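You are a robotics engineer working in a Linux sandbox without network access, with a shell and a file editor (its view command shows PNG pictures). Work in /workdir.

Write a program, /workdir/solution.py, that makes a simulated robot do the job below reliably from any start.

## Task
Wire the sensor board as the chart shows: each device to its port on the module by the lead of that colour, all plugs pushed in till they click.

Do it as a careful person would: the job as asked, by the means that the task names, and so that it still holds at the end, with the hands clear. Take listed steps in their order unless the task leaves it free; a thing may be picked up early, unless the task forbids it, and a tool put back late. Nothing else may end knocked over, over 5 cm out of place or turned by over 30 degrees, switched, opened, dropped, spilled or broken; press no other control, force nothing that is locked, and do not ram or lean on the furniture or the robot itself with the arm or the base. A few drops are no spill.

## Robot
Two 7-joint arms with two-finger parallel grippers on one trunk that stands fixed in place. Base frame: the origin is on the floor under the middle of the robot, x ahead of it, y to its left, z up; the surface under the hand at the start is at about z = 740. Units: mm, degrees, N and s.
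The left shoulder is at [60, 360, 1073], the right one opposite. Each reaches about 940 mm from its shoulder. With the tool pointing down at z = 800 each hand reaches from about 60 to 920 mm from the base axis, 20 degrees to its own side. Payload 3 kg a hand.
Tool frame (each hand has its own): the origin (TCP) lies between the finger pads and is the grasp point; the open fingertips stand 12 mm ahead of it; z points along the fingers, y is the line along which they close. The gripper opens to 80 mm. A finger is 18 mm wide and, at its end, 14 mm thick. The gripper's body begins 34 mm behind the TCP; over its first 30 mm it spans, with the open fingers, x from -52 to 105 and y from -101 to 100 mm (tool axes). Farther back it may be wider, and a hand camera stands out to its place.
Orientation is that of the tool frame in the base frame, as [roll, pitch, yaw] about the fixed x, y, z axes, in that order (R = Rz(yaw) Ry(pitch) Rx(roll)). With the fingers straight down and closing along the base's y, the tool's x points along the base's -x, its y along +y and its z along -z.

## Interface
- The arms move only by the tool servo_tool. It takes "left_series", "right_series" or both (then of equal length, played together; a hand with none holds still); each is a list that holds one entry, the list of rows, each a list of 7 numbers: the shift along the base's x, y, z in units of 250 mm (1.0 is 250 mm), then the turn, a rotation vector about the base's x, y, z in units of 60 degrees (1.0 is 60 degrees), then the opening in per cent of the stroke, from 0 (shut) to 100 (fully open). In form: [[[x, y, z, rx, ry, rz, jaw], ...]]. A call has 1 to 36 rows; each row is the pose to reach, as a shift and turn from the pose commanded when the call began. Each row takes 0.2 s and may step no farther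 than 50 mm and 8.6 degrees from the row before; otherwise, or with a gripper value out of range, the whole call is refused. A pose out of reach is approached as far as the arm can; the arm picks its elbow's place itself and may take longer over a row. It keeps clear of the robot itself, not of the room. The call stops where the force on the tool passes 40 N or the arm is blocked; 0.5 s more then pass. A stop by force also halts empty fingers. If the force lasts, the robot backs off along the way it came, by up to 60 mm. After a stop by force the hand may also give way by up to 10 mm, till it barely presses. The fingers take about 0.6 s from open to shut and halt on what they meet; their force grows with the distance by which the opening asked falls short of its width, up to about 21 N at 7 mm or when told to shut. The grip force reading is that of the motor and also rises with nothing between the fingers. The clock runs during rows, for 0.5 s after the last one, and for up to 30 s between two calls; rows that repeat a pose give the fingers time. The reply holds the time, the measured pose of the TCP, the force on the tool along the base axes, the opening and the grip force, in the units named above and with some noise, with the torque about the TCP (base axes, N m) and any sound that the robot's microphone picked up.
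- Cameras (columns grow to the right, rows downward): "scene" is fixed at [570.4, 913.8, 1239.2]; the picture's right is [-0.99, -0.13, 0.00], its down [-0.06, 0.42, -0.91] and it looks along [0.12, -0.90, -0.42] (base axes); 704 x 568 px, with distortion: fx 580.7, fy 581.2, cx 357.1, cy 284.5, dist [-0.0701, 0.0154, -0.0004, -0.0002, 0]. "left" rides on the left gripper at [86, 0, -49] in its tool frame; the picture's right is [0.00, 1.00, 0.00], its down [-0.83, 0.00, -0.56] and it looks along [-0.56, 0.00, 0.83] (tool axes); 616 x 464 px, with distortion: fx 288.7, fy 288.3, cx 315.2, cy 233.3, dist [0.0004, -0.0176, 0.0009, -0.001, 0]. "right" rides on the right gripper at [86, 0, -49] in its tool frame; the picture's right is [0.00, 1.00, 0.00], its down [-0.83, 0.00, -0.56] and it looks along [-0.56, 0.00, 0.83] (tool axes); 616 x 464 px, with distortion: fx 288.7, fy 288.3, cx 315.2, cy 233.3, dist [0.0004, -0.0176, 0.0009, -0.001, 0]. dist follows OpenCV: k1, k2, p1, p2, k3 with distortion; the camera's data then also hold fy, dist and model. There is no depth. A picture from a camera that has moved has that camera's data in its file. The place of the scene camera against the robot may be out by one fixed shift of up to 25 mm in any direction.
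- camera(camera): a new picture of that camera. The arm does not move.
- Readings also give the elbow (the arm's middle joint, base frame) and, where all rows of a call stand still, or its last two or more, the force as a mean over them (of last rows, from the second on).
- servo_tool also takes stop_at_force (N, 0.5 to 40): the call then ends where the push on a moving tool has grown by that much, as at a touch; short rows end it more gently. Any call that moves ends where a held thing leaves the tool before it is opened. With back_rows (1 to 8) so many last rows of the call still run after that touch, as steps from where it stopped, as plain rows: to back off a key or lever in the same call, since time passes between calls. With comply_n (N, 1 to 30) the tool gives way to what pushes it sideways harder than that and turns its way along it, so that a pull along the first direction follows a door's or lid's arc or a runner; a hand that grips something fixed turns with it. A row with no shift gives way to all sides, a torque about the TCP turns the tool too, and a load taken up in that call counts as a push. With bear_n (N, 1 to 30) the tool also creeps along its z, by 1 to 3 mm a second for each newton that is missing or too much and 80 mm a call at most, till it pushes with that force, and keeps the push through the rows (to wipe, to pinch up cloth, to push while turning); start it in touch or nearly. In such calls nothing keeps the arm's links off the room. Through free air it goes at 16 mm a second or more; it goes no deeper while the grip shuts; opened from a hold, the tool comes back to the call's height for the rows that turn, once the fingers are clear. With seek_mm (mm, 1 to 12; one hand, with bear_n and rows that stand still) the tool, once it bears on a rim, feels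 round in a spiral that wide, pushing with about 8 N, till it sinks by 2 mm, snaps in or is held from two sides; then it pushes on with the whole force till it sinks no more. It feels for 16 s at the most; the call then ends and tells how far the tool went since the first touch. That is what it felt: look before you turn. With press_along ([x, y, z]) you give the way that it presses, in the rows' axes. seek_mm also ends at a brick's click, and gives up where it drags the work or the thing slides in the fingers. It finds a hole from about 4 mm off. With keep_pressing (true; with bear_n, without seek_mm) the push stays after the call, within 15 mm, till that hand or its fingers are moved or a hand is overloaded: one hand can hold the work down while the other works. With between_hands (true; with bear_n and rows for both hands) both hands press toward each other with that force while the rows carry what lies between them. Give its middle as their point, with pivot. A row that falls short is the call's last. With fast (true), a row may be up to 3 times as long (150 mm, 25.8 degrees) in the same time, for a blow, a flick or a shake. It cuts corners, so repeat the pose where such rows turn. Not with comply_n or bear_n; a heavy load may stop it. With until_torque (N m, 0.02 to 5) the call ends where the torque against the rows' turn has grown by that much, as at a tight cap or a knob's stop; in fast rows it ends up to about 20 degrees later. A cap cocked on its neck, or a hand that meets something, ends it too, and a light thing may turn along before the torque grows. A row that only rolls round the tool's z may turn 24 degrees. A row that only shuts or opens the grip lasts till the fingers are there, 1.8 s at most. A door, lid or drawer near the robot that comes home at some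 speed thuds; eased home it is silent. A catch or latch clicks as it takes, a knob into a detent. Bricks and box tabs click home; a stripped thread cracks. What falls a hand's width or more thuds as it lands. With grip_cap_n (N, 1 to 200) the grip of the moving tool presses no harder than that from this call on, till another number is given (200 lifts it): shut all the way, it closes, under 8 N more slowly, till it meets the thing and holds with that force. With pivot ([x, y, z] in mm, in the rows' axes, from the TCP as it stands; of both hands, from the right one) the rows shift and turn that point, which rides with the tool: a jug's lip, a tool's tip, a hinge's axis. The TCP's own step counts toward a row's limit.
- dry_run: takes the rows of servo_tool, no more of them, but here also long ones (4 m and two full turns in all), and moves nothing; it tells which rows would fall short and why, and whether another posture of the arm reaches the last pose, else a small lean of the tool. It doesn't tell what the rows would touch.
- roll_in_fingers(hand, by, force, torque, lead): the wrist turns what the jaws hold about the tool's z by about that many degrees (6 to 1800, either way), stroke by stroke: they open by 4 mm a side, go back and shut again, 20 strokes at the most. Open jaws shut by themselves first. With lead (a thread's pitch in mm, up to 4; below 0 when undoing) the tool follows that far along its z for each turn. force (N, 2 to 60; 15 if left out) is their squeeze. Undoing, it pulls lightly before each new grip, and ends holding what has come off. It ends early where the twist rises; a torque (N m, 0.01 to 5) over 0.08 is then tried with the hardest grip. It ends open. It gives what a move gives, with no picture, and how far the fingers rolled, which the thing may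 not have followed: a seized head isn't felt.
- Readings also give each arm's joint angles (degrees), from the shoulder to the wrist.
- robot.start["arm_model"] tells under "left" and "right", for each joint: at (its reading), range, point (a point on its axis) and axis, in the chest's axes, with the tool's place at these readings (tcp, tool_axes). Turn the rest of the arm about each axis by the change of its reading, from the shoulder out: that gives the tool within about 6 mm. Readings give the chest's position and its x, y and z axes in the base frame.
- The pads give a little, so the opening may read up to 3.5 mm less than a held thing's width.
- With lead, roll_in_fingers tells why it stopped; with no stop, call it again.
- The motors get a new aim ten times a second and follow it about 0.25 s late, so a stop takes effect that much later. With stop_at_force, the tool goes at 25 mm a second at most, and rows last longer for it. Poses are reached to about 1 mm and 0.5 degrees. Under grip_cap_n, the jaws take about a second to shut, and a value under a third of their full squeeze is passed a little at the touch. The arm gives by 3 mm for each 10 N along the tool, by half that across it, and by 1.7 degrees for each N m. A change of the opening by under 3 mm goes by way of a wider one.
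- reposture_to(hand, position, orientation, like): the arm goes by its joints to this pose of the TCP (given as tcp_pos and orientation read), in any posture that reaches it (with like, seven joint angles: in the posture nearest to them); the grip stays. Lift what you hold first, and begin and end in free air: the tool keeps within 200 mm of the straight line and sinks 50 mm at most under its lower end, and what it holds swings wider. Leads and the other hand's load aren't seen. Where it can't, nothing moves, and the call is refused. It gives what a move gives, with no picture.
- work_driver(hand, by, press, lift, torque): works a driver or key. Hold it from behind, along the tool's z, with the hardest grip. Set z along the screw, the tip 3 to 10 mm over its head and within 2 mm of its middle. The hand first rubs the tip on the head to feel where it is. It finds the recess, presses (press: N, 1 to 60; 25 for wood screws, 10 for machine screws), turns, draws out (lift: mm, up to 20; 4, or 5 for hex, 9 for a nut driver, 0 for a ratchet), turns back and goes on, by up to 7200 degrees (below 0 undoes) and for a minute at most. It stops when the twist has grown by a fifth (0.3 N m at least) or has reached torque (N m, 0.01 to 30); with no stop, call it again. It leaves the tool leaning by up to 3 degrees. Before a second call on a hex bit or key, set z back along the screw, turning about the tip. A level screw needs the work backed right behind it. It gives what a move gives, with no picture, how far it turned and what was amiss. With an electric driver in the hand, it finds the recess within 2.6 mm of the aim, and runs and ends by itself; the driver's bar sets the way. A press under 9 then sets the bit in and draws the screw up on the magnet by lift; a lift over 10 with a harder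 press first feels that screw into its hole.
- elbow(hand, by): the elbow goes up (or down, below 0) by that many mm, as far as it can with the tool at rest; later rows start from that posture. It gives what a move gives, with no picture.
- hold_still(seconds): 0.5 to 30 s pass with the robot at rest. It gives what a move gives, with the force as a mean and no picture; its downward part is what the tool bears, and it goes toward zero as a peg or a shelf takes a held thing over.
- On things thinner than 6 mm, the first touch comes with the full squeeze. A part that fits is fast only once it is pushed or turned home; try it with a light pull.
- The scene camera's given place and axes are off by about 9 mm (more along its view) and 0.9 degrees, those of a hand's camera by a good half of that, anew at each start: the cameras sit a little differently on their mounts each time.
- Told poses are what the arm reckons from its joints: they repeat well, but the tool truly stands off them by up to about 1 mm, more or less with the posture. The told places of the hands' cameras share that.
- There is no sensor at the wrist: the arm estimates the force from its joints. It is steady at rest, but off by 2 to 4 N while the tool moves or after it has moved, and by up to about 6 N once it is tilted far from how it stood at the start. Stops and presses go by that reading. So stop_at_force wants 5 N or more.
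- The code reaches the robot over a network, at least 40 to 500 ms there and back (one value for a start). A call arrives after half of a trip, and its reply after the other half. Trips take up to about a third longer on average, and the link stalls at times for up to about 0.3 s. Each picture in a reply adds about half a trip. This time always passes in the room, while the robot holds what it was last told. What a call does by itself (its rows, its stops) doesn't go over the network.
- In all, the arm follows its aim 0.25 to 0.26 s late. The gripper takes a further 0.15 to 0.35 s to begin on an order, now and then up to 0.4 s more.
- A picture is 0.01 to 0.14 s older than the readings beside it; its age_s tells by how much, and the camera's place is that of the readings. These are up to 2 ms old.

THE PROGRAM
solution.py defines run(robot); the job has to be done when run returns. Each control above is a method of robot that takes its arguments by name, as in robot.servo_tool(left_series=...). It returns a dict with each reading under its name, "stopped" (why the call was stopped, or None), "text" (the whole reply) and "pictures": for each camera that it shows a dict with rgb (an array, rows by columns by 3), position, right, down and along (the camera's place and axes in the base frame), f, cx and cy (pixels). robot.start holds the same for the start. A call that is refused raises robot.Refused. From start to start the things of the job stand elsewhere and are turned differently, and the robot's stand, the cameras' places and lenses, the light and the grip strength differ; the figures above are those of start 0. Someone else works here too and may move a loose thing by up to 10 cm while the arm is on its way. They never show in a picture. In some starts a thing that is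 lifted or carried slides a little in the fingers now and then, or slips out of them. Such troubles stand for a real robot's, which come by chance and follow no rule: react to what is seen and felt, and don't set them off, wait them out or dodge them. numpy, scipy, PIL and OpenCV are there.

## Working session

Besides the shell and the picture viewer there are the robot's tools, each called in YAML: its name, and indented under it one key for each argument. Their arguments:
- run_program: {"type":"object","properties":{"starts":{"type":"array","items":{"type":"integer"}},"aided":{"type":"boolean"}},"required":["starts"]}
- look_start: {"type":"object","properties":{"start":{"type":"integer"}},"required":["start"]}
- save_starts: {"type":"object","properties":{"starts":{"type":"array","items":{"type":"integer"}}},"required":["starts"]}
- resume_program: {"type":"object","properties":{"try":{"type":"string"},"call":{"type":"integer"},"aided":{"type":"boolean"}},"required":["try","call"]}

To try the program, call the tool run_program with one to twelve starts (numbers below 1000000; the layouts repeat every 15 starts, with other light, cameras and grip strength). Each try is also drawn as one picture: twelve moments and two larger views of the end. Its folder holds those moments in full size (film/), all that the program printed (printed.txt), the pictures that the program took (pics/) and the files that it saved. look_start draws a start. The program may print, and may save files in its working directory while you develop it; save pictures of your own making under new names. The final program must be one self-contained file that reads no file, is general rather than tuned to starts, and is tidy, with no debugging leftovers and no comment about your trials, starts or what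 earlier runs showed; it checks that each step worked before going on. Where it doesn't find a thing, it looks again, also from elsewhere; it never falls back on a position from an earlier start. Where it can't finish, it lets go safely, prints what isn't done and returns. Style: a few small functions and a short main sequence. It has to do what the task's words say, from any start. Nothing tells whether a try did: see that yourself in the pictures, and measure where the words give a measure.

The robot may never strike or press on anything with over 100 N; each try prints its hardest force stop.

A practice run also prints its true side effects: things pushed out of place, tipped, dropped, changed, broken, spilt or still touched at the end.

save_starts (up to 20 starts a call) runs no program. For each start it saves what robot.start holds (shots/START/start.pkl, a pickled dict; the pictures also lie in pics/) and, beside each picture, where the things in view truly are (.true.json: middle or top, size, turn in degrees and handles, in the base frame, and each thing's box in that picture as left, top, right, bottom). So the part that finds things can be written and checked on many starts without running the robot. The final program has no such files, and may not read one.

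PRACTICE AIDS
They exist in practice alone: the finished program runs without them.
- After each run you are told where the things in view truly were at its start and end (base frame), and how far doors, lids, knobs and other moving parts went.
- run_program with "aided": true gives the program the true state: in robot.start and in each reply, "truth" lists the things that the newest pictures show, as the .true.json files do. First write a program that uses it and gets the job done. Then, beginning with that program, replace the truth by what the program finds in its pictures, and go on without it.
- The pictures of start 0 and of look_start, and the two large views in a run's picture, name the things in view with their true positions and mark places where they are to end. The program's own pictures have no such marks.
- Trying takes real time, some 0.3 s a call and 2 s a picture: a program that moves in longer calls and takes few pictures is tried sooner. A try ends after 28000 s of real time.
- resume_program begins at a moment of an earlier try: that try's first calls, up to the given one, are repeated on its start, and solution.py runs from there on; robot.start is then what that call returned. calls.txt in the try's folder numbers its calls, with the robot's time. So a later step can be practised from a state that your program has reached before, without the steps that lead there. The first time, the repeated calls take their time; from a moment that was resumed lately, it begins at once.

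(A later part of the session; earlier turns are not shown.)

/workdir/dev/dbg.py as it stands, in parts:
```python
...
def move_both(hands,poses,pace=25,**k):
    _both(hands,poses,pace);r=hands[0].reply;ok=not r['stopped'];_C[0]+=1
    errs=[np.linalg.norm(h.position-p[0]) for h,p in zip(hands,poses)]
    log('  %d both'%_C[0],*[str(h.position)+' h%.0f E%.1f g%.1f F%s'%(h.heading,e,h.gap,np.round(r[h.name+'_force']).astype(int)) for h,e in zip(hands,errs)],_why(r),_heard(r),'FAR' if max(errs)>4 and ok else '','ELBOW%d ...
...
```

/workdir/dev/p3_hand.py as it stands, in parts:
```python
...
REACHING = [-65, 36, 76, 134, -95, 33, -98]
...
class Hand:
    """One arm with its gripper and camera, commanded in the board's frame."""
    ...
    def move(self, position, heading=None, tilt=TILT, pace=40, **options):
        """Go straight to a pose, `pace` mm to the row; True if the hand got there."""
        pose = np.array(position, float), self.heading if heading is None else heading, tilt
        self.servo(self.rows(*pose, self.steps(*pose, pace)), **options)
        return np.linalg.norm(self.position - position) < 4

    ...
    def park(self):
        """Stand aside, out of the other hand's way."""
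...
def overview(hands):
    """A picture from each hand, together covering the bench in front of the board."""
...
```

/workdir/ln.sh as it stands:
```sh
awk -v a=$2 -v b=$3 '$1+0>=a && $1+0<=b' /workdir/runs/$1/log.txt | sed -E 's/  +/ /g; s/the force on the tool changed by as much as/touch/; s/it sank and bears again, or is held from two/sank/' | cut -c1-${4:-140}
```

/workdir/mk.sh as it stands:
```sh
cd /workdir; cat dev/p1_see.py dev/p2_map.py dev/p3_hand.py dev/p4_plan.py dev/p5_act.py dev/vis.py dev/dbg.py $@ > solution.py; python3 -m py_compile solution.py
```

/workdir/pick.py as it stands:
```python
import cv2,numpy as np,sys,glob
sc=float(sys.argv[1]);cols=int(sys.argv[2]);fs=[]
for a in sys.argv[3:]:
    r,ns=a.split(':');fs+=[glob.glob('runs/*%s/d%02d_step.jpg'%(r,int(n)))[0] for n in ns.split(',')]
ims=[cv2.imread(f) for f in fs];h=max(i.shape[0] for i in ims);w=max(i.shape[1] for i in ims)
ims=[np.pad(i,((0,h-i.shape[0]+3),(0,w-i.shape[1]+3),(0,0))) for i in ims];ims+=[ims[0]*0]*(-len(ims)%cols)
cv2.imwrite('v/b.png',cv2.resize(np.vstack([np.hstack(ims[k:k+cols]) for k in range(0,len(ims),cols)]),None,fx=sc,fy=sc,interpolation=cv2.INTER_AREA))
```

```bash
cd /workdir; cat dev/t24.py; cat dev/kin.py
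```

```text
import sys;sys.path.insert(0,'dev')
from kin import *
def axes(h,t):return Ro.from_euler('yz',[-t,h],degrees=True).as_matrix()@np.diag([1.,-1,-1])
O=np.array([765,0,740.])
def follow(K,q,poses):
    marg=99;el=0;err=0
    for a,b in zip(poses,poses[1:]):
        a,b=np.array(a,float),np.array(b,float);n=int(2+max(np.linalg.norm((b-a)[:3])/25,abs(b-a)[3:].max()/6))
        for s in np.linspace(0,1,n)[1:]:
            p=a+s*(b-a);q,e=K.ik(O+p[:3],axes(*p[3:]),q,8);err=max(err,e);marg=min(marg,(q-K.lim[:,0]).min(),(K.lim[:,1]-q).min());el=max(el,K.fk(q)[2][3][1])
    return q,marg,el,err
def ins(y):return [[-180,y,170,0,32],[-100,y,119,0,32],[-25,y,57,0,32]]
K=Kin('left');s=1
def jobs(home,park):
    lev_h=[[-160,248,415,90,32],[-160,226,210,10,32]];lev_c=[[-160,48,150,90,-30],[-160,146,210,10,32]]
    out=[]
    for y in(375,231,66):
        for p,h in(([-200,340],90),([-110,200],60),([-180,420],120)):
            out.append([home,[*p,165,h,32],[*p,15,h,32],[*p,190,h,32],[-140,270,577,90,32]]+lev_h+ins(y))
        out.append([home,park,[-170,-80,220,150,-20],[-110,-80,220,70,-20],[-140,-153,157,90,-58]]+lev_c+ins(y))
    for y in(350,200,70):out.append([home,[-80,y,165,0,32],[-20,y,15,0,45],[-170,y,15,0,32],[-170,y,165,0,32],home])
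    out.append([home,park,home])
    return out
if __name__=='__main__':
  for home,park in (([-215,260,235,0,32],[-215,380,235,0,32]),([-215,260,235,0,32],[-200,440,235,90,32]),([-190,260,265,0,32],[-190,440,235,90,32])):
    M=K.manifold(O+home[:3],axes(0,32),[-98,22,105,148,-80,21,-106])
    for want in(6,10,14,18,22):
        q=min((q for q in M if q[1]>0 and q[2]>0),key=lambda q:abs(q[1]-want))
        R=[follow(K,q,j) for j in jobs(home,park)]
        print(home[0],park[3],q,'flips',sum(r[0][1]<0 for r in R),'margin',np.array([r[1] for r in R]).astype(int),'elbow %d'%max(r[2] for r in R),'q6',np.array([r[0][5] for r in R[:12:4]]))
import numpy as np,pickle
from scipy.spatial.transform import Rotation as Ro
from scipy.optimize import least_squares
np.set_printoptions(precision=0,suppress=True,linewidth=200)
st=pickle.load(open('/workdir/shots/0/start.pkl','rb'))
def rot(yaw=0,tilt=0,roll=0):
    return (Ro.from_euler('z',yaw,degrees=True)*Ro.from_euler('x',roll,degrees=True)*Ro.from_euler('y',-tilt,degrees=True)).as_matrix()@np.diag([-1.,1,-1])
class Kin:
    def __init__(s,h):
        m=st['arm_model'][h];s.at=np.array(m['at']);s.pt=np.array(m['point'])+[0,0,1073];s.ax=np.array(m['axis']);s.ax/=np.linalg.norm(s.ax,axis=1)[:,None]
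        s.tcp=np.array(m['tcp'])+[0,0,1073];s.R0=np.array(m['tool_axes']).T;s.lim=np.array(m['range'])
    def fk(s,q):
        Rs=Ro.from_rotvec(s.ax*np.radians(q-s.at)[:,None]).as_matrix()
        R=np.eye(3);t=np.zeros(3);P=[];A=[]
        for i in range(7):
            P.append(R@s.pt[i]+t);A.append(R@s.ax[i])
            t=t+R@(s.pt[i]-Rs[i]@s.pt[i]);R=R@Rs[i]
        p=R@s.tcp+t;P=np.array(P);A=np.array(A)
        return p,R@s.R0,P,np.r_[np.cross(A,p-P).T,A.T*300]
    def ik(s,p,R,q,it=60,clip=True):
        q=np.array(q,float)
        for _ in range(it):
            pp,RR,P,J=s.fk(q);e=np.r_[p-pp,Ro.from_matrix(R@RR.T).as_rotvec()*300]
            if np.linalg.norm(e)<.05:break
            d=np.degrees(J.T@np.linalg.solve(J@J.T+100*np.eye(6),e));q+=d*min(1,15/abs(d).max())
            if clip:q=np.clip(q,s.lim[:,0],s.lim[:,1])
        return q,np.linalg.norm(e)
    def manifold(s,p,R,q0):
        q0,e=s.ik(p,R,q0,200);out=[q0]
        for sg in (1,-1):
            q=q0;n0=None
            for k in range(60):
                n=np.linalg.svd(s.fk(q)[3])[2][-1]
                n=n*(sg*np.sign(n[0]) if n0 is None else np.sign(n@n0));n0=n
                q,e=s.ik(p,R,q+8*n,clip=False)
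                if (q<s.lim[:,0]).any() or (q>s.lim[:,1]).any():break
                out=out+[q] if sg>0 else [q]+out
        return out
if __name__=='__main__':
    K=Kin('left')
    print(K.fk(np.array([-143.9, -59.6, 129.5, 95.0, -90.8, -32.8, 118.7]))[:2])
    for p,R in [([560,331,756],rot(90,30)),([725,301,799],rot(0,30)),([725,64,799],rot(0,30)),([560,331,756],rot(90,18))]:
        print(p)
        for q in K.manifold(np.array(p),R,[8,30,-4,120,0,10,0])[::3]:
            f=K.fk(q);print('  ',q,f[2][3],'smin %.0f'%np.linalg.svd(f[3])[1][-1])
```

```bash
cd /workdir; sh ln.sh 020_start37 338 366 190; echo; sh ln.sh 020_start30 320 342 190; echo;  sh ln.sh 020_start41 320 330 190
```

```text
 338 r [-101.1 110.5 226.2] h-70 E0.8 F [-1 2 0] g50.4 q [ -1 61 60 70 -36 67 -59] 
 340 l [-135.7 270. 605.7] h90 E0.8 F [-1 -1 1] g13.4 q [-115 -26 114 62 -9 107 -92] 
 341 r [-132.5 140.1 175.9] h-90 E1.4 F [2 4 2] g50.4 q [-20 80 71 98 -31 17 -58] 
 342 r [-133.7 193.1 179.2] h-90 E0.8 F [2 3 2] g50.4 q [-11 81 70 90 -30 17 -56] 
 343 r [-133.4 193.1 178.7] h-90 E0.6 F [2 4 1] g13.8 q [-11 81 70 89 -30 17 -56] 
 344 both [-159.6 248. 434.9] h90 E0.4 g13.4 F[0 0 0] [-159.9 -8.1 170.3] h-90 E0.3 g13.8 F[2 3 0] 
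 345 both [-160.5 226.1 190.1] h10 E0.6 g13.4 F[-1 -1 1] [-160.2 -106.9 190.5] h-10 E0.6 g13.8 F[0 0 0] 
 346 both [-169.4 363.1 172. ] h1 E12.6 g13.4 F[1 0 2] [-171. 95.6 169.5] h-10 E1.2 g13.8 F[-1 -1 0] FAR 
 347 l [-99.8 375.3 118.3] h0 E1.0 F [ 1 -1 1] g13.4 q [-161 -34 146 118 -86 -21 -92] 
 349 l [-57. 376.3 58. ] h0 E0.8 F [0 0 2] g13.4 q [-157 -52 139 104 -81 -28 -86] 
 350 l [-43.3 375.2 57. ] h0 E1.0 F [1 0 1] g13.4 q [-158 -54 140 99 -87 -29 -79] 
 351 l [-29.6 373.9 55.9] h1 E13.8 F [0 1 1] g13.4 q [-156 -59 136 90 -95 -32 -66] sank 
 352 l [-27. 374.2 56.1] h0 E3.3 F [-19 -3 2] g13.4 q [-156 -61 134 87 -97 -34 -62] 
 353 l [-50.8 377.4 56.1] h0 E6.6 F [-1 -2 2] g13.4 q [-156 -54 137 104 -77 -30 -88] FAR 
 354 l [-90.2 375.2 57.3] h0 E0.5 F [0 0 2] g13.4 q [-150 -51 134 116 -67 -33 -100] 
 355 l [-89.9 375.2 57.4] h0 E0.3 F [0 1 2] g28.5 q [-150 -51 134 116 -67 -33 -99] 
 356 l [-104.9 376.1 138. ] h0 E1.1 F [-1 -1 2] g28.5 q [-148 -38 130 118 -88 -29 -85] 
 357 l [-104.9 375.4 164.5] h0 E0.9 F [0 1 2] g49.4 q [-145 -37 126 115 -97 -31 -75] 
 358 l [-214.8 379.4 234.7] h0 E0.7 F [1 1 2] g49.4 q [-115 -13 99 133 -121 -23 -64] 
 359 r [-170.2 96. 189.5] h-10 E1.0 F [ 1 0 -1] g13.8 q [ -1 45 56 101 -81 59 -79] 
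 360 r [-135.8 -230. 556.8] h-90 E0.9 F [-2 0 -1] g13.8 q [-15 22 55 66 -48 117 -65] 
 361 r [-134.8 -229.7 437.3] h-90 E0.4 F [-1 0 1] g13.8 q [-25 18 58 89 -42 99 -57] 
 362 r [-134.3 -230.5 472.9] h-90 E0.9 F [-1 -1 -2] g13.8 q [-23 18 57 84 -42 104 -59] 
 363 r [-135. -229.6 517.2] h-90 E0.4 F [ 0 0 -1] g13.8 q [-20 19 56 76 -44 109 -62] 
 364 l [-217.4 302. 234.2] h24 E430.7 F [1 0 0] g49.4 q [-111 -24 114 116 -164 -32 22] FAR 
 366 l [-217.9 298.9 234.9] h25 E374.5 F [0 0 2] g49.4 q [-110 -24 114 116 -164 -33 22] FAR 

 320 r [-133.2 195.7 179. ] h-90 E0.1 F [-3 0 -1] g13.4 q [-112 -54 139 84 109 62 -113] 
 321 both [-159.8 249.2 435. ] h90 E1.2 g13.8 F[-1 0 1] [-160.5 -7. 169.2] h-90 E1.5 g13.5 F[-2 0 0] 
 322 both [-160.1 225.6 189.8] h10 E0.9 g13.8 F[-3 0 2] [-160.2 -106.8 190.3] h-10 E0.4 g13.5 F[-1 3 0] 
 323 both [-170.2 374.7 169.1] h0 E1.0 g13.8 F[-1 0 1] [-169.3 93.4 169.7] h-10 E1.2 g13.5 F[-1 2 0] 
 324 l [-100.2 375.1 119.9] h-0 E1.0 F [-1 -1 -2] g13.8 q [-156 -36 141 117 -87 -24 -90] 
 326 l [-57.4 374.6 58.2] h-0 E0.8 F [-2 0 -1] g13.8 q [-159 -50 142 105 -81 -27 -89] 
 327 l [-43. 373.7 57.5] h0 E1.2 F [-2 -2 -2] g13.8 q [-158 -54 140 100 -85 -29 -81] 
 328 l [-28.6 373.2 61.8] h0 E15.0 F [-9 0 0] g13.8 q [-154 -58 134 93 -90 -32 -70] FAR 
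 329 l [-25.1 373.8 59. ] h-0 E3.8 F [-20 0 3] g13.7 q [-154 -60 133 91 -92 -32 -68] heard: snap 
 330 l [-25.1 373.7 59. ] h-0 E0.1 F [-3 -1 -1] g27.7 q [-154 -60 133 91 -91 -33 -68] 
 331 l [-35.4 373.6 136.8] h0 E5.2 F [ 0 2 -3] g27.7 q [-155 -48 135 93 -107 -32 -58] FAR 
 332 l [-35.5 373.5 164.9] h0 E0.2 F [ 0 -2 -2] g27.7 q [-157 -45 138 90 -118 -33 -48] 
 333 l [-215.4 378.8 236.1] h-0 E1.7 F [ 0 -1 -2] g27.7 q [-128 -8 115 129 -141 -19 -45] 
 334 r [-99.9 107.7 119.8] h0 E0.7 F [-2 2 1] g13.5 q [ -96 -65 126 90 47 27 -159] 
 336 r [-57.3 108.4 57.7] h-0 E0.7 F [-1 2 0] g13.5 q [-106 -75 130 76 47 27 -156] 
 337 r [-44.1 107.7 57.3] h-0 E0.3 F [-2 2 -1] g13.5 q [-108 -76 130 72 46 28 -156] 
 338 r [-32.1 108.5 61.7] h0 E12.8 F [-8 2 -4] g13.5 q [-110 -77 130 69 45 30 -156] FAR 
 339 r [-29.7 108.5 60.2] h0 E3.6 F [-21 0 3] g13.5 q [-111 -77 130 68 45 31 -155] heard: snap 
 340 r [-29.7 108.4 60.3] h0 E0.1 F [-1 2 0] g27.6 q [-111 -77 130 68 45 31 -155] 
 341 r [-37.7 106.3 139.6] h-0 E7.3 F [-2 2 -1] g27.6 q [-106 -68 126 76 43 33 -157] FAR 
 342 r [-37.5 106.7 164.3] h-0 E0.8 F [-2 1 -1] g27.6 q [-106 -66 125 76 42 35 -157] 

 320 l [-136.8 -151.8 179.8] h90 E0.8 F [ 0 2 -3] g50.0 q [-114 -48 139 92 106 63 -117] 
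 321 l [-136.9 -152. 179.7] h90 E0.2 F [ 1 0 -3] g13.8 q [-114 -48 139 92 106 63 -117] 
 322 both [-160.4 -208.2 434.2] h-90 E0.7 g13.8 F[1 1 3] [-159.8 48.5 169.9] h90 E0.5 g13.8 F[ 1 0 -2] 
 323 both [-160.4 -185.3 189.9] h-10 E1.3 g13.8 F[1 1 2] [-159.5 146.9 189.9] h10 E0.6 g13.8 F[ 1 -2 -5] 
 324 both [-170.1 354. 172.1] h1 E22.2 g13.8 F[ 1 -2 -4] [-169.8 95.1 170.1] h-10 E1.0 g13.8 F[-1 0 1] FAR 
 326 l [-99.4 375.9 118.6] h0 E0.9 F [ 1 -1 -5] g13.8 q [ -65 48 59 123 -104 26 -110] 
 328 l [-58. 377.1 57.7] h-0 E1.4 F [ 0 -1 -5] g13.8 q [ -57 59 52 111 -109 27 -111] 
 329 l [-44. 375.8 57.7] h0 E0.3 F [ 1 -1 -4] g13.8 q [ -55 60 52 109 -107 27 -112] 
 330 l [-28.2 374.9 58.7] h0 E15.9 F [ 0 -2 -5] g13.8 q [ -53 61 52 106 -103 27 -116] sank heard: snap 
```

```bash
cd /workdir; grep -n -i "repost\|refus" runs/020_start37/calls.txt | cut -c1-300 | tail; grep -n -i "refus" runs/020_start30/calls.txt | cut -c1-400 | tail -5
```

```text
145:145 336.5 s reposture_to
192:192 462.1 s reposture_to
193:193 464.8 s reposture_to
256:256 628.3 s reposture_to
303:303 754.2 s reposture_to
304:304 756.3 s reposture_to
417:417 1030.7 s reposture_to
418:418 1034.4 s reposture_to
465:465 1170.3 s reposture_to
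466:466 1171.9 s reposture_to
```

```bash
cd /workdir; cat > dev/x1.py <<'EOF'

def run(robot):
    L,R=hands=[Hand(robot,'left'),Hand(robot,'right')]
    for h in hands:h.origin=np.array([765.,0,740])
    overview(hands)
    def rep(h,like,tag):
        try:
            t=h.reply['t']
            h.reply=robot.reposture_to(hand=h.name,position=h.reply[h.name+'_tcp_pos'],orientation=h.reply[h.name+'_orientation'],like=like)
            print(tag,np.round(h.position),np.round(h.joints),'dt %.1f'%(h.reply['t']-t))
        except robot.Refused as e:print(tag,np.round(h.position),np.round(h.joints),'REFUSED',str(e)[:300])
    for y in (375,340,300,260):
        for hi in (0,1):
            overview(hands)
            R.park()
            if hi:
                L.move([-180,400,165],90);L.move([-135,270,600],90)
                move_both([L,R],[([-160,248,435],90,32),([-160,-8,170],-90,-30)])
                move_both([L,R],[([-160,226,190],10,32),([-160,-107,190],-10,32)])
            else:
                L.park();L.move([-170,-80,220],150,-20);L.move([-110,-80,220],70,-20);L.move([-137,-152,180],90,-58)
                move_both([L,R],[([-160,48,170],90,-30),([-160,-208,435],-90,32)])
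                move_both([L,R],[([-160,147,190],10,32),([-160,-186,190],-10,32)])
            print('level',np.round(L.joints))
            move_both([L,R],[([-170,y,170],0,32),([-170,y-280,170],-10,32)])
            print(' before',np.round(L.joints))
            rep(L,REACHING,' y%d hi%d'%(y,hi))
EOF
sh mk.sh dev/x1.py
```

```text
(no output)
```

run_program:
  starts: [0]

```text
start 0: the program ran to its end; ended at 241 s after 100 calls; force stops 0; side effects: none; picture: runs/021_start0/film.png
truly, at the start (base frame, mm): yellow lead middle [762.0, 215.0, 743.0]; yellow plug middle [797.0, 444.0, 747.0], turned 158.0 degrees; yellow plug middle [708.0, -11.0, 747.0], turned 155.0 degrees; green lead middle [557.0, 108.0, 743.0]; green plug middle [560.0, 340.0, 747.0], turned 166.0 degrees; green plug middle [553.0, -124.0, 747.0], turned 165.0 degrees; purple lead middle [758.0, 74.0, 744.0]; purple plug middle [727.0, 304.0, 747.0], turned 13.0 degrees; purple plug middle [756.0, -158.0, 747.0], turned 179.0 degrees; orange lead middle [601.0, 20.0, 743.0]; orange plug middle [601.0, 252.0, 747.0], turned 155.0 degrees; orange plug middle [599.0, -213.0, 747.0], turned 167.0 degrees; black lead middle [647.0, 84.0, 743.0]; black plug middle [660.0, 316.0, 747.0], turned 164.0 degrees; black plug middle [633.0, -148.0, 747.0], turned 162.0 degrees
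truly, at the end (base frame, mm): yellow lead middle [762.0, 215.0, 743.0]; yellow plug middle [797.0, 444.0, 747.0], turned 158.0 degrees; yellow plug middle [708.0, -11.0, 747.0], turned 155.0 degrees; green lead middle [557.0, 108.0, 743.0]; green plug middle [560.0, 340.0, 747.0], turned 166.0 degrees; green plug middle [553.0, -124.0, 747.0], turned 165.0 degrees; purple lead middle [758.0, 74.0, 744.0]; purple plug middle [727.0, 304.0, 747.0], turned 13.0 degrees; purple plug middle [756.0, -158.0, 747.0], turned 179.0 degrees; orange lead middle [601.0, 20.0, 743.0]; orange plug middle [601.0, 252.0, 747.0], turned 155.0 degrees; orange plug middle [599.0, -213.0, 747.0], turned 167.0 degrees; black lead middle [647.0, 84.0, 743.0]; black plug middle [660.0, 316.0, 747.0], turned 164.0 degrees; black plug middle [633.0, -148.0, 747.0], turned 162.0 degrees
level [-39.  26.  62. 129. -84.  36. -84.]
 before [ -66.   21.   54.  136.  -95.    8. -106.]
 y375 hi0 [-171.  374.  170.] [ -80.   33.   70.  138.  -99.   20. -109.] dt 1.5
level [-58.  30.  72. 134. -91.  35. -88.]
 before [ -78.   30.   67.  137.  -98.   17. -107.]
 y375 hi1 [-170.  375.  170.] [ -80.   33.   70.  137.  -99.   20. -108.] dt 1.9
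level [-40.  27.  63. 129. -84.  36. -84.]
 before [ -64.   22.   57.  137.  -96.   11. -101.]
 y340 hi0 [-170.  340.  170.] [ -76.   33.   71.  138.  -99.   22. -104.] dt 1.4
level [-59.  29.  72. 134. -91.  34. -88.]
 before [ -75.   31.   68.  137. -100.   19. -103.]
 y340 hi1 [-170.  340.  171.] [ -76.   33.   70.  138. -100.   21. -104.] dt 1.1
level [-40.  27.  63. 129. -84.  36. -84.]
 before [-60.  22.  58. 136. -96.  14. -96.]
 y300 hi0 [-171.  300.  170.] [ -72.   33.   72.  137. -100.   25. -100.] dt 1.3
level [-60.  30.  73. 134. -90.  35. -89.]
 before [ -70.   32.   70.  137. -100.   23.  -99.]
 y300 hi1 [-170.  300.  170.] [ -71.   33.   71.  137. -100.   24.  -99.] dt 1.0
level [-40.  26.  63. 129. -84.  36. -84.]
 before [-56.  24.  61. 136. -96.  18. -93.]
 y260 hi0 [-170.  260.  171.] [-66.  33.  72. 136. -99.  28. -96.] dt 1.3
level [-60.  31.  74. 134. -91.  36. -89.]
 before [-65.  33.  71. 136. -99.  27. -96.]
 y260 hi1 [-170.  260.  170.] [-65.  33.  71. 136. -99.  28. -96.] dt 1.1
```

```bash
cd /workdir; cat > dev/x1.py <<'EOF'

def run(robot):
    L,R=hands=[Hand(robot,'left'),Hand(robot,'right')]
    for h in hands:h.origin=np.array([765.,0,740])
    overview(hands)
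    def rep(h,like,tag):
        try:
            t=h.reply['t']
            h.reply=robot.reposture_to(hand=h.name,position=h.reply[h.name+'_tcp_pos'],orientation=h.reply[h.name+'_orientation'],like=like)
            print(tag,np.round(h.position),np.round(h.joints),'dt %.1f'%(h.reply['t']-t))
        except robot.Refused as e:print(tag,np.round(h.position),np.round(h.joints),'REFUSED',str(e)[:300])
    for y in (375,340,300,260):
        for hi in (0,1):
            overview(hands)
            R.park()
            if hi:
                L.move([-180,400,165],90);L.move([-135,270,600],90);rep(L,[-115,-26,114,62,-9,107,-92],'flip')
                move_both([L,R],[([-160,248,435],90,32),([-160,-8,170],-90,-30)])
                move_both([L,R],[([-160,226,190],10,32),([-160,-107,190],-10,32)])
            else:
                L.park();L.move([-170,-80,220],150,-20);L.move([-110,-80,220],70,-20);L.move([-137,-152,180],90,-58);rep(L,[-114,-48,139,92,106,63,-117],'flip')
                move_both([L,R],[([-160,48,170],90,-30),([-160,-208,435],-90,32)])
                move_both([L,R],[([-160,147,190],10,32),([-160,-186,190],-10,32)])
            print('level',np.round(L.joints))
            move_both([L,R],[([-170,y,170],0,32),([-170,y-280,170],-10,32)])
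            print(' before',np.round(L.joints))
            rep(L,REACHING,' y%d hi%d'%(y,hi))
EOF
sh mk.sh dev/x1.py
```

```text
(no output)
```

run_program:
  starts: [0]

```text
start 0: the program ran to its end; ended at 263 s after 108 calls; force stops 0; side effects: none; picture: runs/022_start0/film.png
truly, at the start (base frame, mm): yellow lead middle [762.0, 215.0, 743.0]; yellow plug middle [797.0, 444.0, 747.0], turned 158.0 degrees; yellow plug middle [708.0, -11.0, 747.0], turned 155.0 degrees; green lead middle [557.0, 108.0, 743.0]; green plug middle [560.0, 340.0, 747.0], turned 166.0 degrees; green plug middle [553.0, -124.0, 747.0], turned 165.0 degrees; purple lead middle [758.0, 74.0, 744.0]; purple plug middle [727.0, 304.0, 747.0], turned 13.0 degrees; purple plug middle [756.0, -158.0, 747.0], turned 179.0 degrees; orange lead middle [601.0, 20.0, 743.0]; orange plug middle [601.0, 252.0, 747.0], turned 155.0 degrees; orange plug middle [599.0, -213.0, 747.0], turned 167.0 degrees; black lead middle [647.0, 84.0, 743.0]; black plug middle [660.0, 316.0, 747.0], turned 164.0 degrees; black plug middle [633.0, -148.0, 747.0], turned 162.0 degrees
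truly, at the end (base frame, mm): yellow lead middle [762.0, 215.0, 743.0]; yellow plug middle [797.0, 444.0, 747.0], turned 158.0 degrees; yellow plug middle [708.0, -11.0, 747.0], turned 155.0 degrees; green lead middle [557.0, 108.0, 743.0]; green plug middle [560.0, 340.0, 747.0], turned 166.0 degrees; green plug middle [553.0, -124.0, 747.0], turned 165.0 degrees; purple lead middle [758.0, 74.0, 744.0]; purple plug middle [727.0, 304.0, 747.0], turned 13.0 degrees; purple plug middle [756.0, -158.0, 747.0], turned 179.0 degrees; orange lead middle [601.0, 20.0, 743.0]; orange plug middle [601.0, 252.0, 747.0], turned 155.0 degrees; orange plug middle [599.0, -213.0, 747.0], turned 167.0 degrees; black lead middle [647.0, 84.0, 743.0]; black plug middle [660.0, 316.0, 747.0], turned 164.0 degrees; black plug middle [633.0, -148.0, 747.0], turned 162.0 degrees
flip [-136. -151.  181.] [-17.  76.  69.  97. -28.  17. -56.] REFUSED it found no way there; nothing moved
level [-38.  25.  61. 129. -84.  35. -83.]
 before [ -66.   22.   54.  137.  -93.    8. -107.]
 y375 hi0 [-169.  376.  170.] [ -80.   33.   70.  137.  -98.   20. -110.] dt 1.5
flip [-135.  270.  600.] [-113.  -27.  110.   63.   -7.  106.  -93.] dt 3.7
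level [-111.  -16.  123.  141.  -30.    1. -123.]
 before [-165.  -13.  154.  142.  -60.  -11. -125.]
 y375 hi1 [-170.  361.  170.] [ -79.   33.   70.  138. -100.   21. -105.] dt 3.4
flip [-137. -152.  181.] [-17.  77.  69.  97. -29.  17. -56.] REFUSED it found no way there; nothing moved
level [-40.  26.  62. 129. -85.  35. -84.]
 before [ -63.   21.   56.  137.  -97.   10. -100.]
 y340 hi0 [-171.  339.  170.] [ -76.   33.   71.  138. -100.   22. -104.] dt 1.4
flip [-135.  271.  600.] [-113.  -27.  110.   63.   -6.  106.  -93.] dt 3.7
level [-112.  -16.  123.  141.  -32.    0. -122.]
 before [-155.  -12.  150.  146.  -42.  -11. -140.]
 y340 hi1 [-170.  339.  171.] [ -76.   33.   71.  138. -100.   22. -103.] dt 3.2
flip [-137. -151.  180.] [-17.  77.  69.  97. -30.  17. -55.] REFUSED it found no way there; nothing moved
level [-40.  27.  64. 129. -84.  36. -84.]
 before [-60.  23.  59. 136. -98.  14. -95.]
 y300 hi0 [-170.  299.  169.] [ -71.   33.   71.  137. -100.   25.  -98.] dt 1.4
flip [-135.  272.  600.] [-113.  -27.  109.   64.   -7.  106.  -93.] dt 3.7
level [-112.  -16.  124.  141.  -30.    0. -123.]
 before [-144.  -13.  144.  146.  -37.  -10. -139.]
 y300 hi1 [-170.  300.  170.] [ -71.   33.   71.  137. -100.   25.  -99.] dt 3.2
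flip [-136. -151.  181.] [-17.  77.  69.  97. -30.  17. -56.] REFUSED it found no way there; nothing moved
level [-40.  27.  64. 129. -85.  37. -84.]
 before [-56.  23.  60. 136. -96.  18. -93.]
 y260 hi0 [-170.  259.  171.] [-66.  33.  72. 136. -99.  28. -96.] dt 1.3
flip [-135.  270.  600.] [-113.  -28.  110.   63.   -6.  106.  -93.] dt 3.7
level [-112.  -16.  123.  141.  -30.    0. -124.]
 before [-132.  -15.  138.  144.  -34.   -8. -135.]
 y260 hi1 [-169.  260.  170.] [-66.  34.  71. 136. -99.  28. -96.] dt 2.9
```

```bash
cd /workdir; sh ln.sh 020_start37 214 240 150; echo; sh ln.sh 020_start39 240 258 150; echo; sh ln.sh 020_start37 122 142 150
```

```text
 215 l [-135.3 269.5 601. ] h90 E0.6 F [-2 0 0] g13.8 q [-18 25 61 59 -54 122 -71] 
 216 r [-133. 141. 176.3] h-90 E1.2 F [2 3 2] g49.8 q [-20 81 71 98 -31 16 -58] 
 217 r [-134.2 192.8 178.1] h-90 E0.5 F [2 4 3] g49.8 q [-11 82 71 90 -30 16 -58] 
 218 r [-134.1 192.7 177.2] h-90 E0.9 F [2 4 1] g13.8 q [-11 82 71 90 -30 16 -58] 
 219 both [-160.3 247.4 435.2] h90 E0.8 g13.8 F[-2 1 2] [-160.9 -7.9 170.4] h-90 E1.0 g13.8 F[1 2 0] 
 220 both [-159.3 227.4 189.3] h10 E1.4 g13.8 F[ 0 -2 -2] [-159.1 -106.7 189.6] h-10 E1.0 g13.8 F[0 1 0] 
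 221 both [-170.3 303.3 170.3] h0 E0.5 g13.8 F[-1 -2 0] [-169.8 23.3 170.4] h-10 E0.5 g13.8 F[0 0 0] 
 222 l [-99.8 303.2 118.7] h-0 E0.7 F [-1 0 2] g13.8 q [ -48 39 49 122 -101 21 -99] 
 224 l [-57.2 303.6 58.4] h-0 E0.8 F [-2 -1 1] g13.8 q [ -42 52 44 110 -107 24 -100] 
 225 l [-44. 304.1 56.5] h0 E1.2 F [0 0 1] g13.8 q [ -41 53 44 108 -105 24 -101] 
 226 l [-30.2 302. 54.5] h0 E14.1 F [ 1 -1 0] g13.8 q [ -39 55 43 105 -101 24 -105] sank 
 227 l [-25.7 302.2 55.5] h-0 E5.2 F [-20 0 2] g13.8 q [ -39 55 43 104 -98 24 -108] heard: snap FAR 
 228 l [-25.8 302.3 55.5] h-0 E0.1 F [2 0 2] g27.7 q [ -39 55 43 104 -98 24 -109] 
 229 l [-33.7 303.7 137.3] h-0 E7.5 F [0 1 0] g27.7 q [ -44 45 49 111 -88 25 -114] FAR 
 230 l [-33.3 304.3 164.5] h-0 E0.9 F [-1 0 2] g27.7 q [ -46 42 52 112 -83 25 -118] 
 231 l [-214.3 379.1 235.6] h-0 E1.2 F [ 0 -1 1] g27.7 q [-115 18 102 150 -71 9 -129] 
 232 r [-101.2 151.1 118.9] h-0 E1.3 F [0 0 0] g13.8 q [ 10 63 50 78 -88 54 -92] 
 234 r [-56.7 151. 57.9] h0 E0.7 F [0 0 0] g13.8 q [ 15 74 46 62 -88 51 -99] 
 235 r [-43.8 150. 57.8] h-0 E0.6 F [1 1 0] g13.8 q [ 16 76 46 58 -87 51 -101] 
 236 r [-29.6 150.2 59.9] h-1 E14.4 F [ 0 0 -1] g13.8 q [ 18 79 46 51 -83 53 -106] sank 
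 237 r [-25.5 150.5 58.4] h-1 E4.2 F [-20 -8 5] g13.8 q [ 20 81 46 48 -82 53 -108] heard: snap FAR 
 238 r [-25.6 150.4 58.5] h-1 E0.2 F [0 0 1] g27.8 q [ 19 80 46 48 -82 53 -108] 
 239 r [-35.4 150. 137.3] h-1 E5.4 F [0 1 0] g27.8 q [ 15 69 47 60 -79 56 -106] FAR 
 240 r [-35.8 150.7 165.4] h-1 E0.9 F [0 1 2] g27.8 q [ 14 67 48 60 -78 57 -107] 

 240 l [-101.5 -70.2 225.3] h70 E0.5 F [-1 1 0] g49.7 q [ -8 58 61 78 -35 65 -60] 
 242 r [-135.1 -229.4 596.6] h-90 E0.6 F [ 1 -2 -1] g14.0 q [ -7 28 54 52 -55 125 -69] 
 243 l [-134.3 -98.1 177.1] h90 E0.8 F [1 3 1] g49.7 q [-26 78 71 104 -29 16 -60] 
 244 l [-133.9 -148.9 177.8] h90 E0.9 F [2 3 1] g49.7 q [-18 80 71 97 -28 17 -60] 
 245 l [-134.1 -148.8 178. ] h90 E0.3 F [1 2 1] g13.8 q [-18 80 71 97 -28 16 -60] 
 246 both [-159.5 -208.7 434.5] h-90 E0.8 g14.0 F[ 2 -1 0] [-160. 48. 170.3] h90 E0.4 g13.8 F[0 1 1] 
 247 both [-160.4 -185.9 190. ] h-10 E0.8 g14.0 F[2 1 0] [-160.1 146.5 189.8] h10 E0.2 g13.8 F[0 1 1] 
 248 both [-170.4 378.1 169.9] h-0 E0.5 g13.8 F[-1 1 0] [-170.1 97.4 170.3] h-10 E0.9 g14.0 F[ 4 -2 -2] 
 249 l [-99.7 378.2 118.9] h-0 E0.4 F [-1 2 1] g13.8 q [ -56 39 47 122 -101 16 -106] 
 251 l [-56.6 377.6 57.8] h-0 E0.7 F [-1 3 2] g13.8 q [ -49 52 43 110 -106 19 -106] 
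 252 l [-44.2 378.7 58. ] h-0 E0.8 F [0 2 1] g13.8 q [ -48 54 44 108 -104 20 -109] 
 253 l [-28. 375.6 59.2] h-0 E16.6 F [0 1 1] g13.8 q [ -46 55 43 105 -94 21 -118] sank 
 254 l [-26.1 376.2 57. ] h-1 E2.7 F [-19 0 4] g13.8 q [ -46 55 43 105 -92 21 -120] heard: snap 
 255 l [-26.1 376.2 57.2] h-1 E0.2 F [0 2 1] g28.7 q [ -46 55 43 105 -92 21 -120] 
 256 l [-35. 378.5 136.6] h-1 E6.5 F [1 1 0] g28.7 q [ -52 45 50 112 -82 23 -127] FAR 
 257 l [-35. 378.2 165.4] h-1 E0.5 F [0 3 0] g28.7 q [ -55 43 53 114 -77 23 -130] 
 258 l [-214.7 379.8 235.4] h0 E0.6 F [2 2 0] g28.7 q [-116 19 103 150 -72 10 -128] 

 122 both [-159.9 -208.2 435.7] h-90 E1.0 g13.8 F[-1 1 0] [-160.2 48.6 171. ] h90 E1.2 g13.8 F[ 0 1 -1] 
 123 both [-160.8 -186.4 189.8] h-10 E0.9 g13.4 F[0 1 0] [-159.7 145.4 189.7] h10 E1.2 g13.8 F[ 0 -1 0] 
 124 both [-170.2 232.5 170.2] h0 E1.0 g13.8 F[ 1 -1 2] [-169.1 -48.2 170.6] h-10 E1.1 g13.4 F[ 1 -1 0] 
 126 l [-100. 231.9 118.9] h-0 E0.4 F [ 0 -1 2] g13.8 q [ -48 48 60 121 -104 34 -96] 
 128 l [-57.3 231. 57.4] h0 E0.7 F [-1 -1 2] g13.8 q [ -41 59 53 110 -109 35 -97] 
 129 l [-44.1 231.7 57.8] h-0 E0.2 F [0 0 0] g13.8 q [ -40 60 52 107 -108 35 -99] 
 130 l [-26.3 230.4 59.2] h-0 E17.9 F [0 0 0] g13.8 q [ -38 61 52 103 -104 34 -103] sank heard: snap 
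 131 l [-26.3 230.4 59.2] h-0 E0.0 F [ 1 -1 1] g27.7 q [ -38 61 52 103 -104 34 -103] 
 132 l [-41.3 230.4 139.4] h-0 E0.2 F [ 0 -1 0] g27.7 q [ -44 51 59 111 -95 36 -108] 
 133 l [-41.3 230.7 164.4] h-0 E0.7 F [0 1 2] g27.7 q [ -46 49 61 112 -91 36 -110] 
 134 l [-214.5 379.9 234.9] h0 E0.5 F [0 0 1] g27.7 q [-110 29 98 148 -83 19 -122] 
 135 r [-100.6 -18.3 118.5] h0 E1.0 F [ 0 -1 1] g13.4 q [ -9 46 44 105 -89 38 -88] 
 137 r [-56.7 -17.3 57.4] h0 E0.7 F [1 0 1] g13.4 q [ -5 57 40 93 -93 37 -90] 
 138 r [-43.9 -19.1 58. ] h0 E1.3 F [0 1 1] g13.4 q [ -5 59 40 90 -92 37 -93] 
 139 r [-30.1 -17.7 56.9] h-0 E13.9 F [1 0 0] g13.4 q [ -4 61 40 87 -88 38 -96] sank 
 140 r [-25.3 -17.5 56.7] h-1 E4.9 F [-21 -4 3] g13.6 q [ -4 61 40 85 -87 38 -98] heard: snap FAR 
 141 r [-25.4 -17.6 56.8] h-1 E0.2 F [0 1 1] g28.5 q [ -4 61 40 86 -86 38 -99] 
 142 r [-33.5 -18.8 137.5] h-0 E7.0 F [1 1 0] g28.5 q [ -7 52 44 92 -80 40 -101] FAR 
```

```bash
cd /workdir; grep -h "hanging" runs/020_start36/log.txt | head -12; echo; grep -h "hanging" runs/020_start3[0789]/log.txt runs/020_start4*/log.txt | awk '{print}' | cut -c1-90 | head -60
```

```text
  hanging orange [-123.3 -122.4  104.5] [15.3 12.3] [ 53. -13.  80.]
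  hanging orange [-151.2 -158.6  105.1] [ 1.2 -7.8] [ 23. 116.  41.]
  hanging orange [-123.2 -190.3   69. ] [ 3.3 -0.2] [-18. 101. 116.]
  hanging orange [-151.2 -144.5   91.6] [0.1 3.2] [127. 124.   8.]
  hanging orange [-134.1 -163.4   90.7] [ 0.2 -2.1] [112. 129. 120.]
  hanging orange [-142.3 -151.9   95.2] [ 4.8 -0.2] [116.  56.  88.]
  hanging orange [-140.  -171.2   76.4] [-0.   2.5] [ -8. 120.  89.]
  hanging orange [-131.6 -193.8   55. ] [4.4 6. ] [117.  83. -12.]
  hanging orange [-136.7 -159.2   79.6] [-1.2 -1.5] [118. 119.  70.]
  hanging orange [-141.4  200.6   97.2] [-20.6   5.2] [149. 137. 123.]
  hanging green [-131.5  201.    89.3] [1.7 2.6] [104. 119. 115.]
  hanging purple [-133.7  202.6   88.7] [1.7 1.1] [110. 107. 113.]

  hanging orange [-133.   200.7   90.5] [1.4 2.1] [114. 116. 121.]
  hanging black [-132.6  201.9   89.3] [1.8 1.9] [ 84. 105. 105.]
  hanging green [-134.7  201.6   90.2] [1.8 1.3] [109. 110. 110.]
  hanging purple [-134.4  202.2   90.9] [1.5 2.6] [111. 111. 113.]
  hanging yellow [-133.   204.    92.3] [1.5 0.8] [112. 115. 116.]
  hanging purple [-141.9 -168.7  106.4] [  5.2 -16.6] [70. 98. 35.]
  hanging purple [-132.  -135.7   92.2] [3.5 1.2] [-14. 114. 105.]
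  hanging purple [-132.8 -162.3   84.6] [2.1 0.4] [119. 114. 119.]
  hanging orange [-133.9 -161.    91.3] [ 1.4 -2.5] [115. 115. 113.]
  hanging green [-133.8  201.4   86.6] [0.9 3.3] [100. 107. 110.]
  hanging black [-133.2 -162.5   90.2] [ 1.8 -2.9] [100. 127. 122.]
  hanging yellow [-132.9  201.4   81.4] [2.  2.5] [114. 115. 119.]
  hanging yellow [-130.6 -193.9   53.6] [-30.5  20.5] [0. 0. 0.]
  hanging yellow [-152.5 -192.3  101.2] [19.8  0.4] [0. 0. 0.]
  hanging yellow [-158.7 -211.4  118.8] [10.  15.1] [0. 0. 0.]
  hanging yellow [ -97.6 -185.8   72.9] [-5.5  3.7] [0. 0. 0.]
  hanging yellow [-130.6 -193.9   53.6] [-30.5  20.5] [0. 0. 0.]
  hanging yellow [ -97.6 -185.8   72.9] [-5.5  3.7] [0. 0. 0.]
  hanging yellow [-146.4 -160.9   93.6] [-6.6  1.5] [127. 114. 118.]
  hanging green [-136.4 -160.    90.4] [ 2.5 -1.6] [109. 117. 115.]
  hanging purple [-134.6 -159.8   89.9] [ 1.8 -2.6] [106. 108. 107.]
  hanging yellow [-133.7  203.    91.9] [0.8 1.2] [113. 117. 121.]
  hanging orange [-137.2 -170.    85.5] [1.9 1.3] [114. 115. 115.]
  hanging orange [-124.4  207.6  100.3] [2.6 9.7] [131. 116. 132.]
  hanging black [-134.2 -163.1   88.8] [ 1.3 -4.1] [ 84. 115. 116.]
  hanging purple [-133.9 -160.4   90.1] [ 1.3 -2.4] [106. 114. 101.]
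  hanging green [-135.1  200.7   90.1] [1.8 2.3] [115. 116. 120.]
  hanging orange [-132.7 -161.9   87.8] [ 1.4 -1.5] [113. 108. 115.]
  hanging yellow [-134.  -157.9   90.7] [ 1.  -2.3] [113. 117. 111.]
  hanging black [-133.4 -160.1   88.7] [ 1.5 -4. ] [ 84. 101.  99.]
  hanging orange [-134.  -159.6   90.1] [ 4.2 -1.5] [114. 112. 113.]
  hanging green [-134.8 -160.7   89.7] [ 2.3 -2.6] [104. 132. 104.]
  hanging purple [-134.4  199.8   90.6] [2.1 1.5] [109. 110. 121.]
  hanging black [-133.7 -160.8   90.4] [ 1.5 -2.6] [100. 108. 110.]
  hanging yellow [-137.1 -160.    94.2] [-2.2  0. ] [119. 113. 116.]
  hanging orange [-138.1  201.7   92.5] [1.9 1.7] [122. 117. 116.]
  hanging black [-134.9 -160.    91.7] [ 1.4 -2.7] [117. 127. 122.]
  hanging green [-134.5  200.4   90.2] [0.9 2.8] [116. 114. 116.]
  hanging purple [-133.5  199.9   90.9] [0.9 2.2] [116. 116. 115.]
  hanging yellow [-132.8  200.8   92.7] [1.6 1.2] [116. 118. 120.]
  hanging black [-133.3  201.8   88.8] [1.2 2.6] [101. 120. 121.]
  hanging orange [-134.7 -161.4   88.1] [ 2.  -2.1] [107. 103. 111.]
  hanging green [-133.8  201.1   90. ] [1.5 2.9] [127. 122. 115.]
  hanging yellow [-133.8  201.8   91.7] [1.4 1.9] [118. 116. 118.]
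  hanging purple [-137.9 -169.    87.8] [ 1.  -3.6] [90. 73. 96.]
  hanging purple [-128.1  209.8   94.7] [-0.1 13.2] [113. 136. 126.]
```

```bash
cd /workdir; sh ln.sh 020_start36 72 150 120 | grep -v " l " | head -60; python3 pick.py 0.53 2 020_start36:4,5
```

```text
 72 r [ 0.1 -184.2 14.7] h-0 E3.8 F [ 0 -2 1] g0.0 q [ -24 64 42 94 -130 31 -75] touch 
 73 r [ -0.1 -184. 15.8] h-0 E0.5 F [-1 -2 1] g0.0 q [ -23 64 42 94 -130 32 -75] 
 74 r [ -83.2 -183.1 16. ] h0 E0.3 F [0 0 1] g0.0 q [ -27 56 42 109 -112 30 -84] 
 75 r [ -71.2 -183.4 40.8] h0 E0.3 F [-1 -1 0] g0.0 q [ -27 53 43 108 -107 30 -88] 
 76 r [ -71.9 -183.5 165.3] h0 E0.8 F [-1 -1 -1] g0.0 q [ -36 39 52 116 -88 30 -101] 
 77 both [-215.6 259.2 235.1] h0 E1.0 g0.0 F[1 3 1] [-214.4 -100. 234.5] h0 E0.8 g0.0 F[ 1 -2 0] 
 81 r [-199.8 -161.3 165.4] h-89 E1.0 F [-1 -1 3] g22.0 q [-18 32 52 114 -52 77 -30] 
 83 r [-198.1 -196.1 164.8] h-86 E0.9 F [0 0 3] g22.0 q [-22 28 52 119 -54 73 -33] 
 84 r [-199.4 -195.6 32.2] h-86 E1.0 F [-1 -1 3] g22.0 q [-13 44 41 115 -67 68 -23] 
 85 r [-198.2 -195.1 14.9] h-86 E4.2 F [-1 -1 3] g22.0 q [-13 47 41 114 -68 67 -22] touch 
 86 r [-198.9 -195.3 15.9] h-86 E0.8 F [-1 -1 2] g22.0 q [-13 47 41 114 -68 67 -22] 
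 87 r [-198.9 -195.6 15.7] h-86 E0.4 F [ 0 -1 2] g14.0 q [-13 47 41 114 -69 67 -22] 
 88 r [-198.8 -195.5 190. ] h-86 E0.1 F [ 0 -1 2] g14.0 q [-23 25 53 118 -51 74 -36] 
 89 r [-135.7 -229.6 556.9] h-90 E0.8 F [-2 -1 2] g14.0 q [-15 22 54 66 -47 116 -65] 
 90 r [-134.1 -230.5 436.7] h-90 E1.1 F [ 0 -1 2] g14.0 q [-25 18 57 89 -42 99 -57] 
 91 r [-134.7 -229.7 473.1] h-90 E0.5 F [-1 0 1] g14.0 q [-23 18 57 83 -42 104 -59] 
 92 r [-135.5 -229.8 517.1] h-90 E0.5 F [-1 0 0] g14.0 q [-20 19 56 76 -44 110 -62] 
 108 r [ -69.6 -179.8 556.6] h-15 E0.5 F [-1 -2 1] g14.0 q [ -48 10 74 90 -33 64 -132] 
 109 r [ -69.5 -179.4 437.1] h-15 E0.3 F [ 0 -1 0] g14.0 q [ -47 11 70 106 -38 49 -124] 
 110 r [ -69. -179.9 473. ] h-15 E0.4 F [-1 -2 0] g14.0 q [ -50 10 73 102 -36 53 -127] 
 111 r [ -69.5 -180.2 517.1] h-15 E0.6 F [ 0 -1 -1] g14.0 q [ -50 9 74 96 -33 58 -130] 
 127 r [-192.2 -200.8 556.2] h-145 E1.7 F [0 0 1] g14.0 q [ 12 40 30 25 -31 149 -16] 
 128 r [-189.9 -200.9 437.8] h-145 E1.1 F [-2 1 4] g14.0 q [ 1 20 25 76 -14 118 -11] 
 129 r [-190.8 -200.4 472.9] h-145 E0.6 F [-1 1 2] g14.0 q [ 2 22 25 68 -15 124 -11] 
 130 r [-190.6 -200.7 516.8] h-145 E0.4 F [-2 0 1] g14.0 q [ 6 26 25 54 -17 133 -12] 
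 137 r [-192.2 -200.7 555.3] h-145 E40.8 F [-1 0 2] g14.0 q [ 16 39 18 25 -23 148 -18] FAR 
 146 r [-159.6 -10.2 470.9] h-90 E1.0 F [0 0 2] g14.0 q [ 37 42 13 36 -35 123 -56] 
 147 r [-159.6 -289.7 59.4] h-90 E0.8 F [-1 -1 2] g14.0 q [ 10 32 5 117 -46 50 -40] 
 148 r [-160.1 -290.2 59.2] h-90 E0.7 F [-1 0 2] g28.0 q [ 10 32 5 118 -46 50 -39] 
 149 r [-175.2 -290.5 138.5] h-90 E0.8 F [-2 -1 1] g28.0 q [ 9 20 7 123 -41 55 -45] 
 150 r [-174.6 -290.6 165.7] h-90 E0.9 F [-2 -1 1] g28.0 q [ 9 17 7 123 -40 58 -47] 
```

View /workdir/v/b.png

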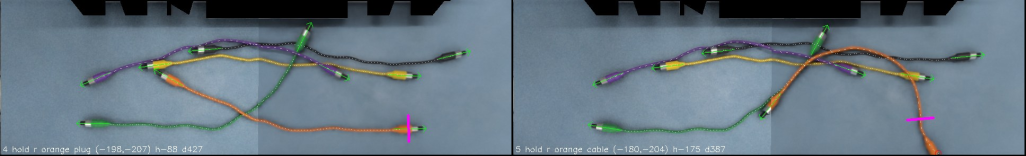

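```bash
cd /workdir; sh ln.sh 020_start37 38 50 190; grep -h "passed" runs/019*/log.txt runs/018*/log.txt runs/017*/log.txt | cut -c1-170; head -c 600 runs/020_start37/printed.txt
```

```text
 38 r [-214.9 -249.5 235.8] h0 E1.0 F [1 1 0] g80.0 q [ -92 26 100 146 -84 26 -104] 
 39 l [-57.2 149.2 165.8] h0 E0.8 F [0 0 1] g0.0 q [ -34 46 58 110 -90 38 -102] 
 41 l [-27.6 148.6 120.3] h-0 E0.6 F [ 0 -1 2] g0.0 q [ -28 52 50 105 -118 35 -80] 
 42 l [-27.7 149.8 36.3] h-0 E0.9 F [-1 0 1] g0.0 q [ -24 61 46 100 -129 36 -74] 
 43 l [-15.1 149. 23.8] h0 E12.1 F [0 1 1] g0.0 q [ -23 64 45 96 -130 36 -74] the force on the tool passed its limit at 40 
 44 l [-15.1 149.1 19.1] h0 E8.2 F [0 0 1] g0.0 q [ -22 64 44 96 -129 36 -74] touch 
 45 l [-15.2 149.1 19. ] h0 E8.1 F [0 0 1] g0.0 q [ -22 64 44 96 -129 36 -74] touch 
 46 l [-81.7 149.8 19.3] h0 E0.7 F [2 0 2] g0.0 q [ -26 58 45 107 -112 35 -84] 
 47 l [-69.9 148.9 44.3] h0 E0.9 F [0 1 1] g0.0 q [ -26 56 46 107 -106 35 -89] 
 48 l [-69.8 149.1 164.7] h0 E0.4 F [0 0 1] g0.0 q [ -34 44 57 113 -89 36 -101] 
 49 both [-215.3 259.9 234.4] h-0 E0.7 g0.0 F[ 0 -1 0] [-214.7 -99.5 234.3] h-0 E0.9 g80.0 F[0 0 1] 
  703 r [-126.6  -94.6  202.1] h-100 E398.7 F [ 13   6 -15] g13.4 q [ -3  45  48  85 -51  93 -26] the force on the tool passed its limit at 56   
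  156 r [-135.7  -71.1  217.2] h-98 E384.2 F [-2 -1 -1] g3.5 q [-24  40  61 103 -42  64 -29] the force on the tool passed its limit at 50 heard: pop  
  339 r [-13.6 -20.4  54.3] h-0 E30.1 F [-2  1 -1] g14.1 q [  1  60  33  84 -84  34 -98] the force on the tool passed its limit at 40   
  392 r [-13.9 -21.7  54.6] h-0 E30.6 F [ 1 -1  0] g14.1 q [ -2  61  36  84 -86  36 -98] the force on the tool passed its limit at 40   
  442 r [-13.5 -18.   52. ] h-0 E31.2 F [-3 -2 -1] g14.1 q [  2  60  31  83 -84  32 -96] the force on the tool passed its limit at 40   
  535 r [-16.5 -16.6  59.4] h-0 E27.3 F [-1 -1 -1] g14.1 q [   2   59   33   83  -80   37 -101] the force on the tool passed its limit at 40   
  588 r [-13.4 -19.8  54.4] h0 E30.4 F [-4  0 -3] g14.1 q [ -1  61  36  83 -86  37 -99] the force on the tool passed its limit at 40   
  689 r [-15.4 -11.9  62.2] h-0 E29.8 F [ 0  0 -2] g14.1 q [  47   56  -23   89   -4   13 -140] the force on the tool passed its limit at 40   
  1017 l [-125.7  267.3  232.1] h102 E329.1 F [ 4  3 -5] g3.4 q [-52  31  68 115 -39  60 -42] the force on the tool passed its limit at 53   
  1404 l [-193.8  185.3   12.8] h102 E4.8 F [0 3 0] g22.1 q [-122  -41  146  123   49   30  -92] the force on the tool passed its limit at 40   
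  498 r [-104.9  -56.6   16.4] h-0 E5.5 F [1 0 3] g14.0 q [ -12   58   42  104 -107   38  -79] the force on the tool passed its limit at 40   
  461 l [-16.5 232.1  62.9] h0 E27.8 F [-13   3   8] g14.3 q [ -27   53   38  101  -92   24 -105] the force on the tool passed its limit at 40   
  1316 r [ -13.6 -224.5   53.3] h0 E30.9 F [-6  0 -1] g14.2 q [ -35   62   48  100 -103   29 -102] the force on the tool passed its limit at 40   
  1319 r [ -13.5 -224.7   58.5] h-0 E30.1 F [-3  0 -2] g14.2 q [ -33   59   47  100 -102   31 -102] the force on the tool passed its limit at 40   
```

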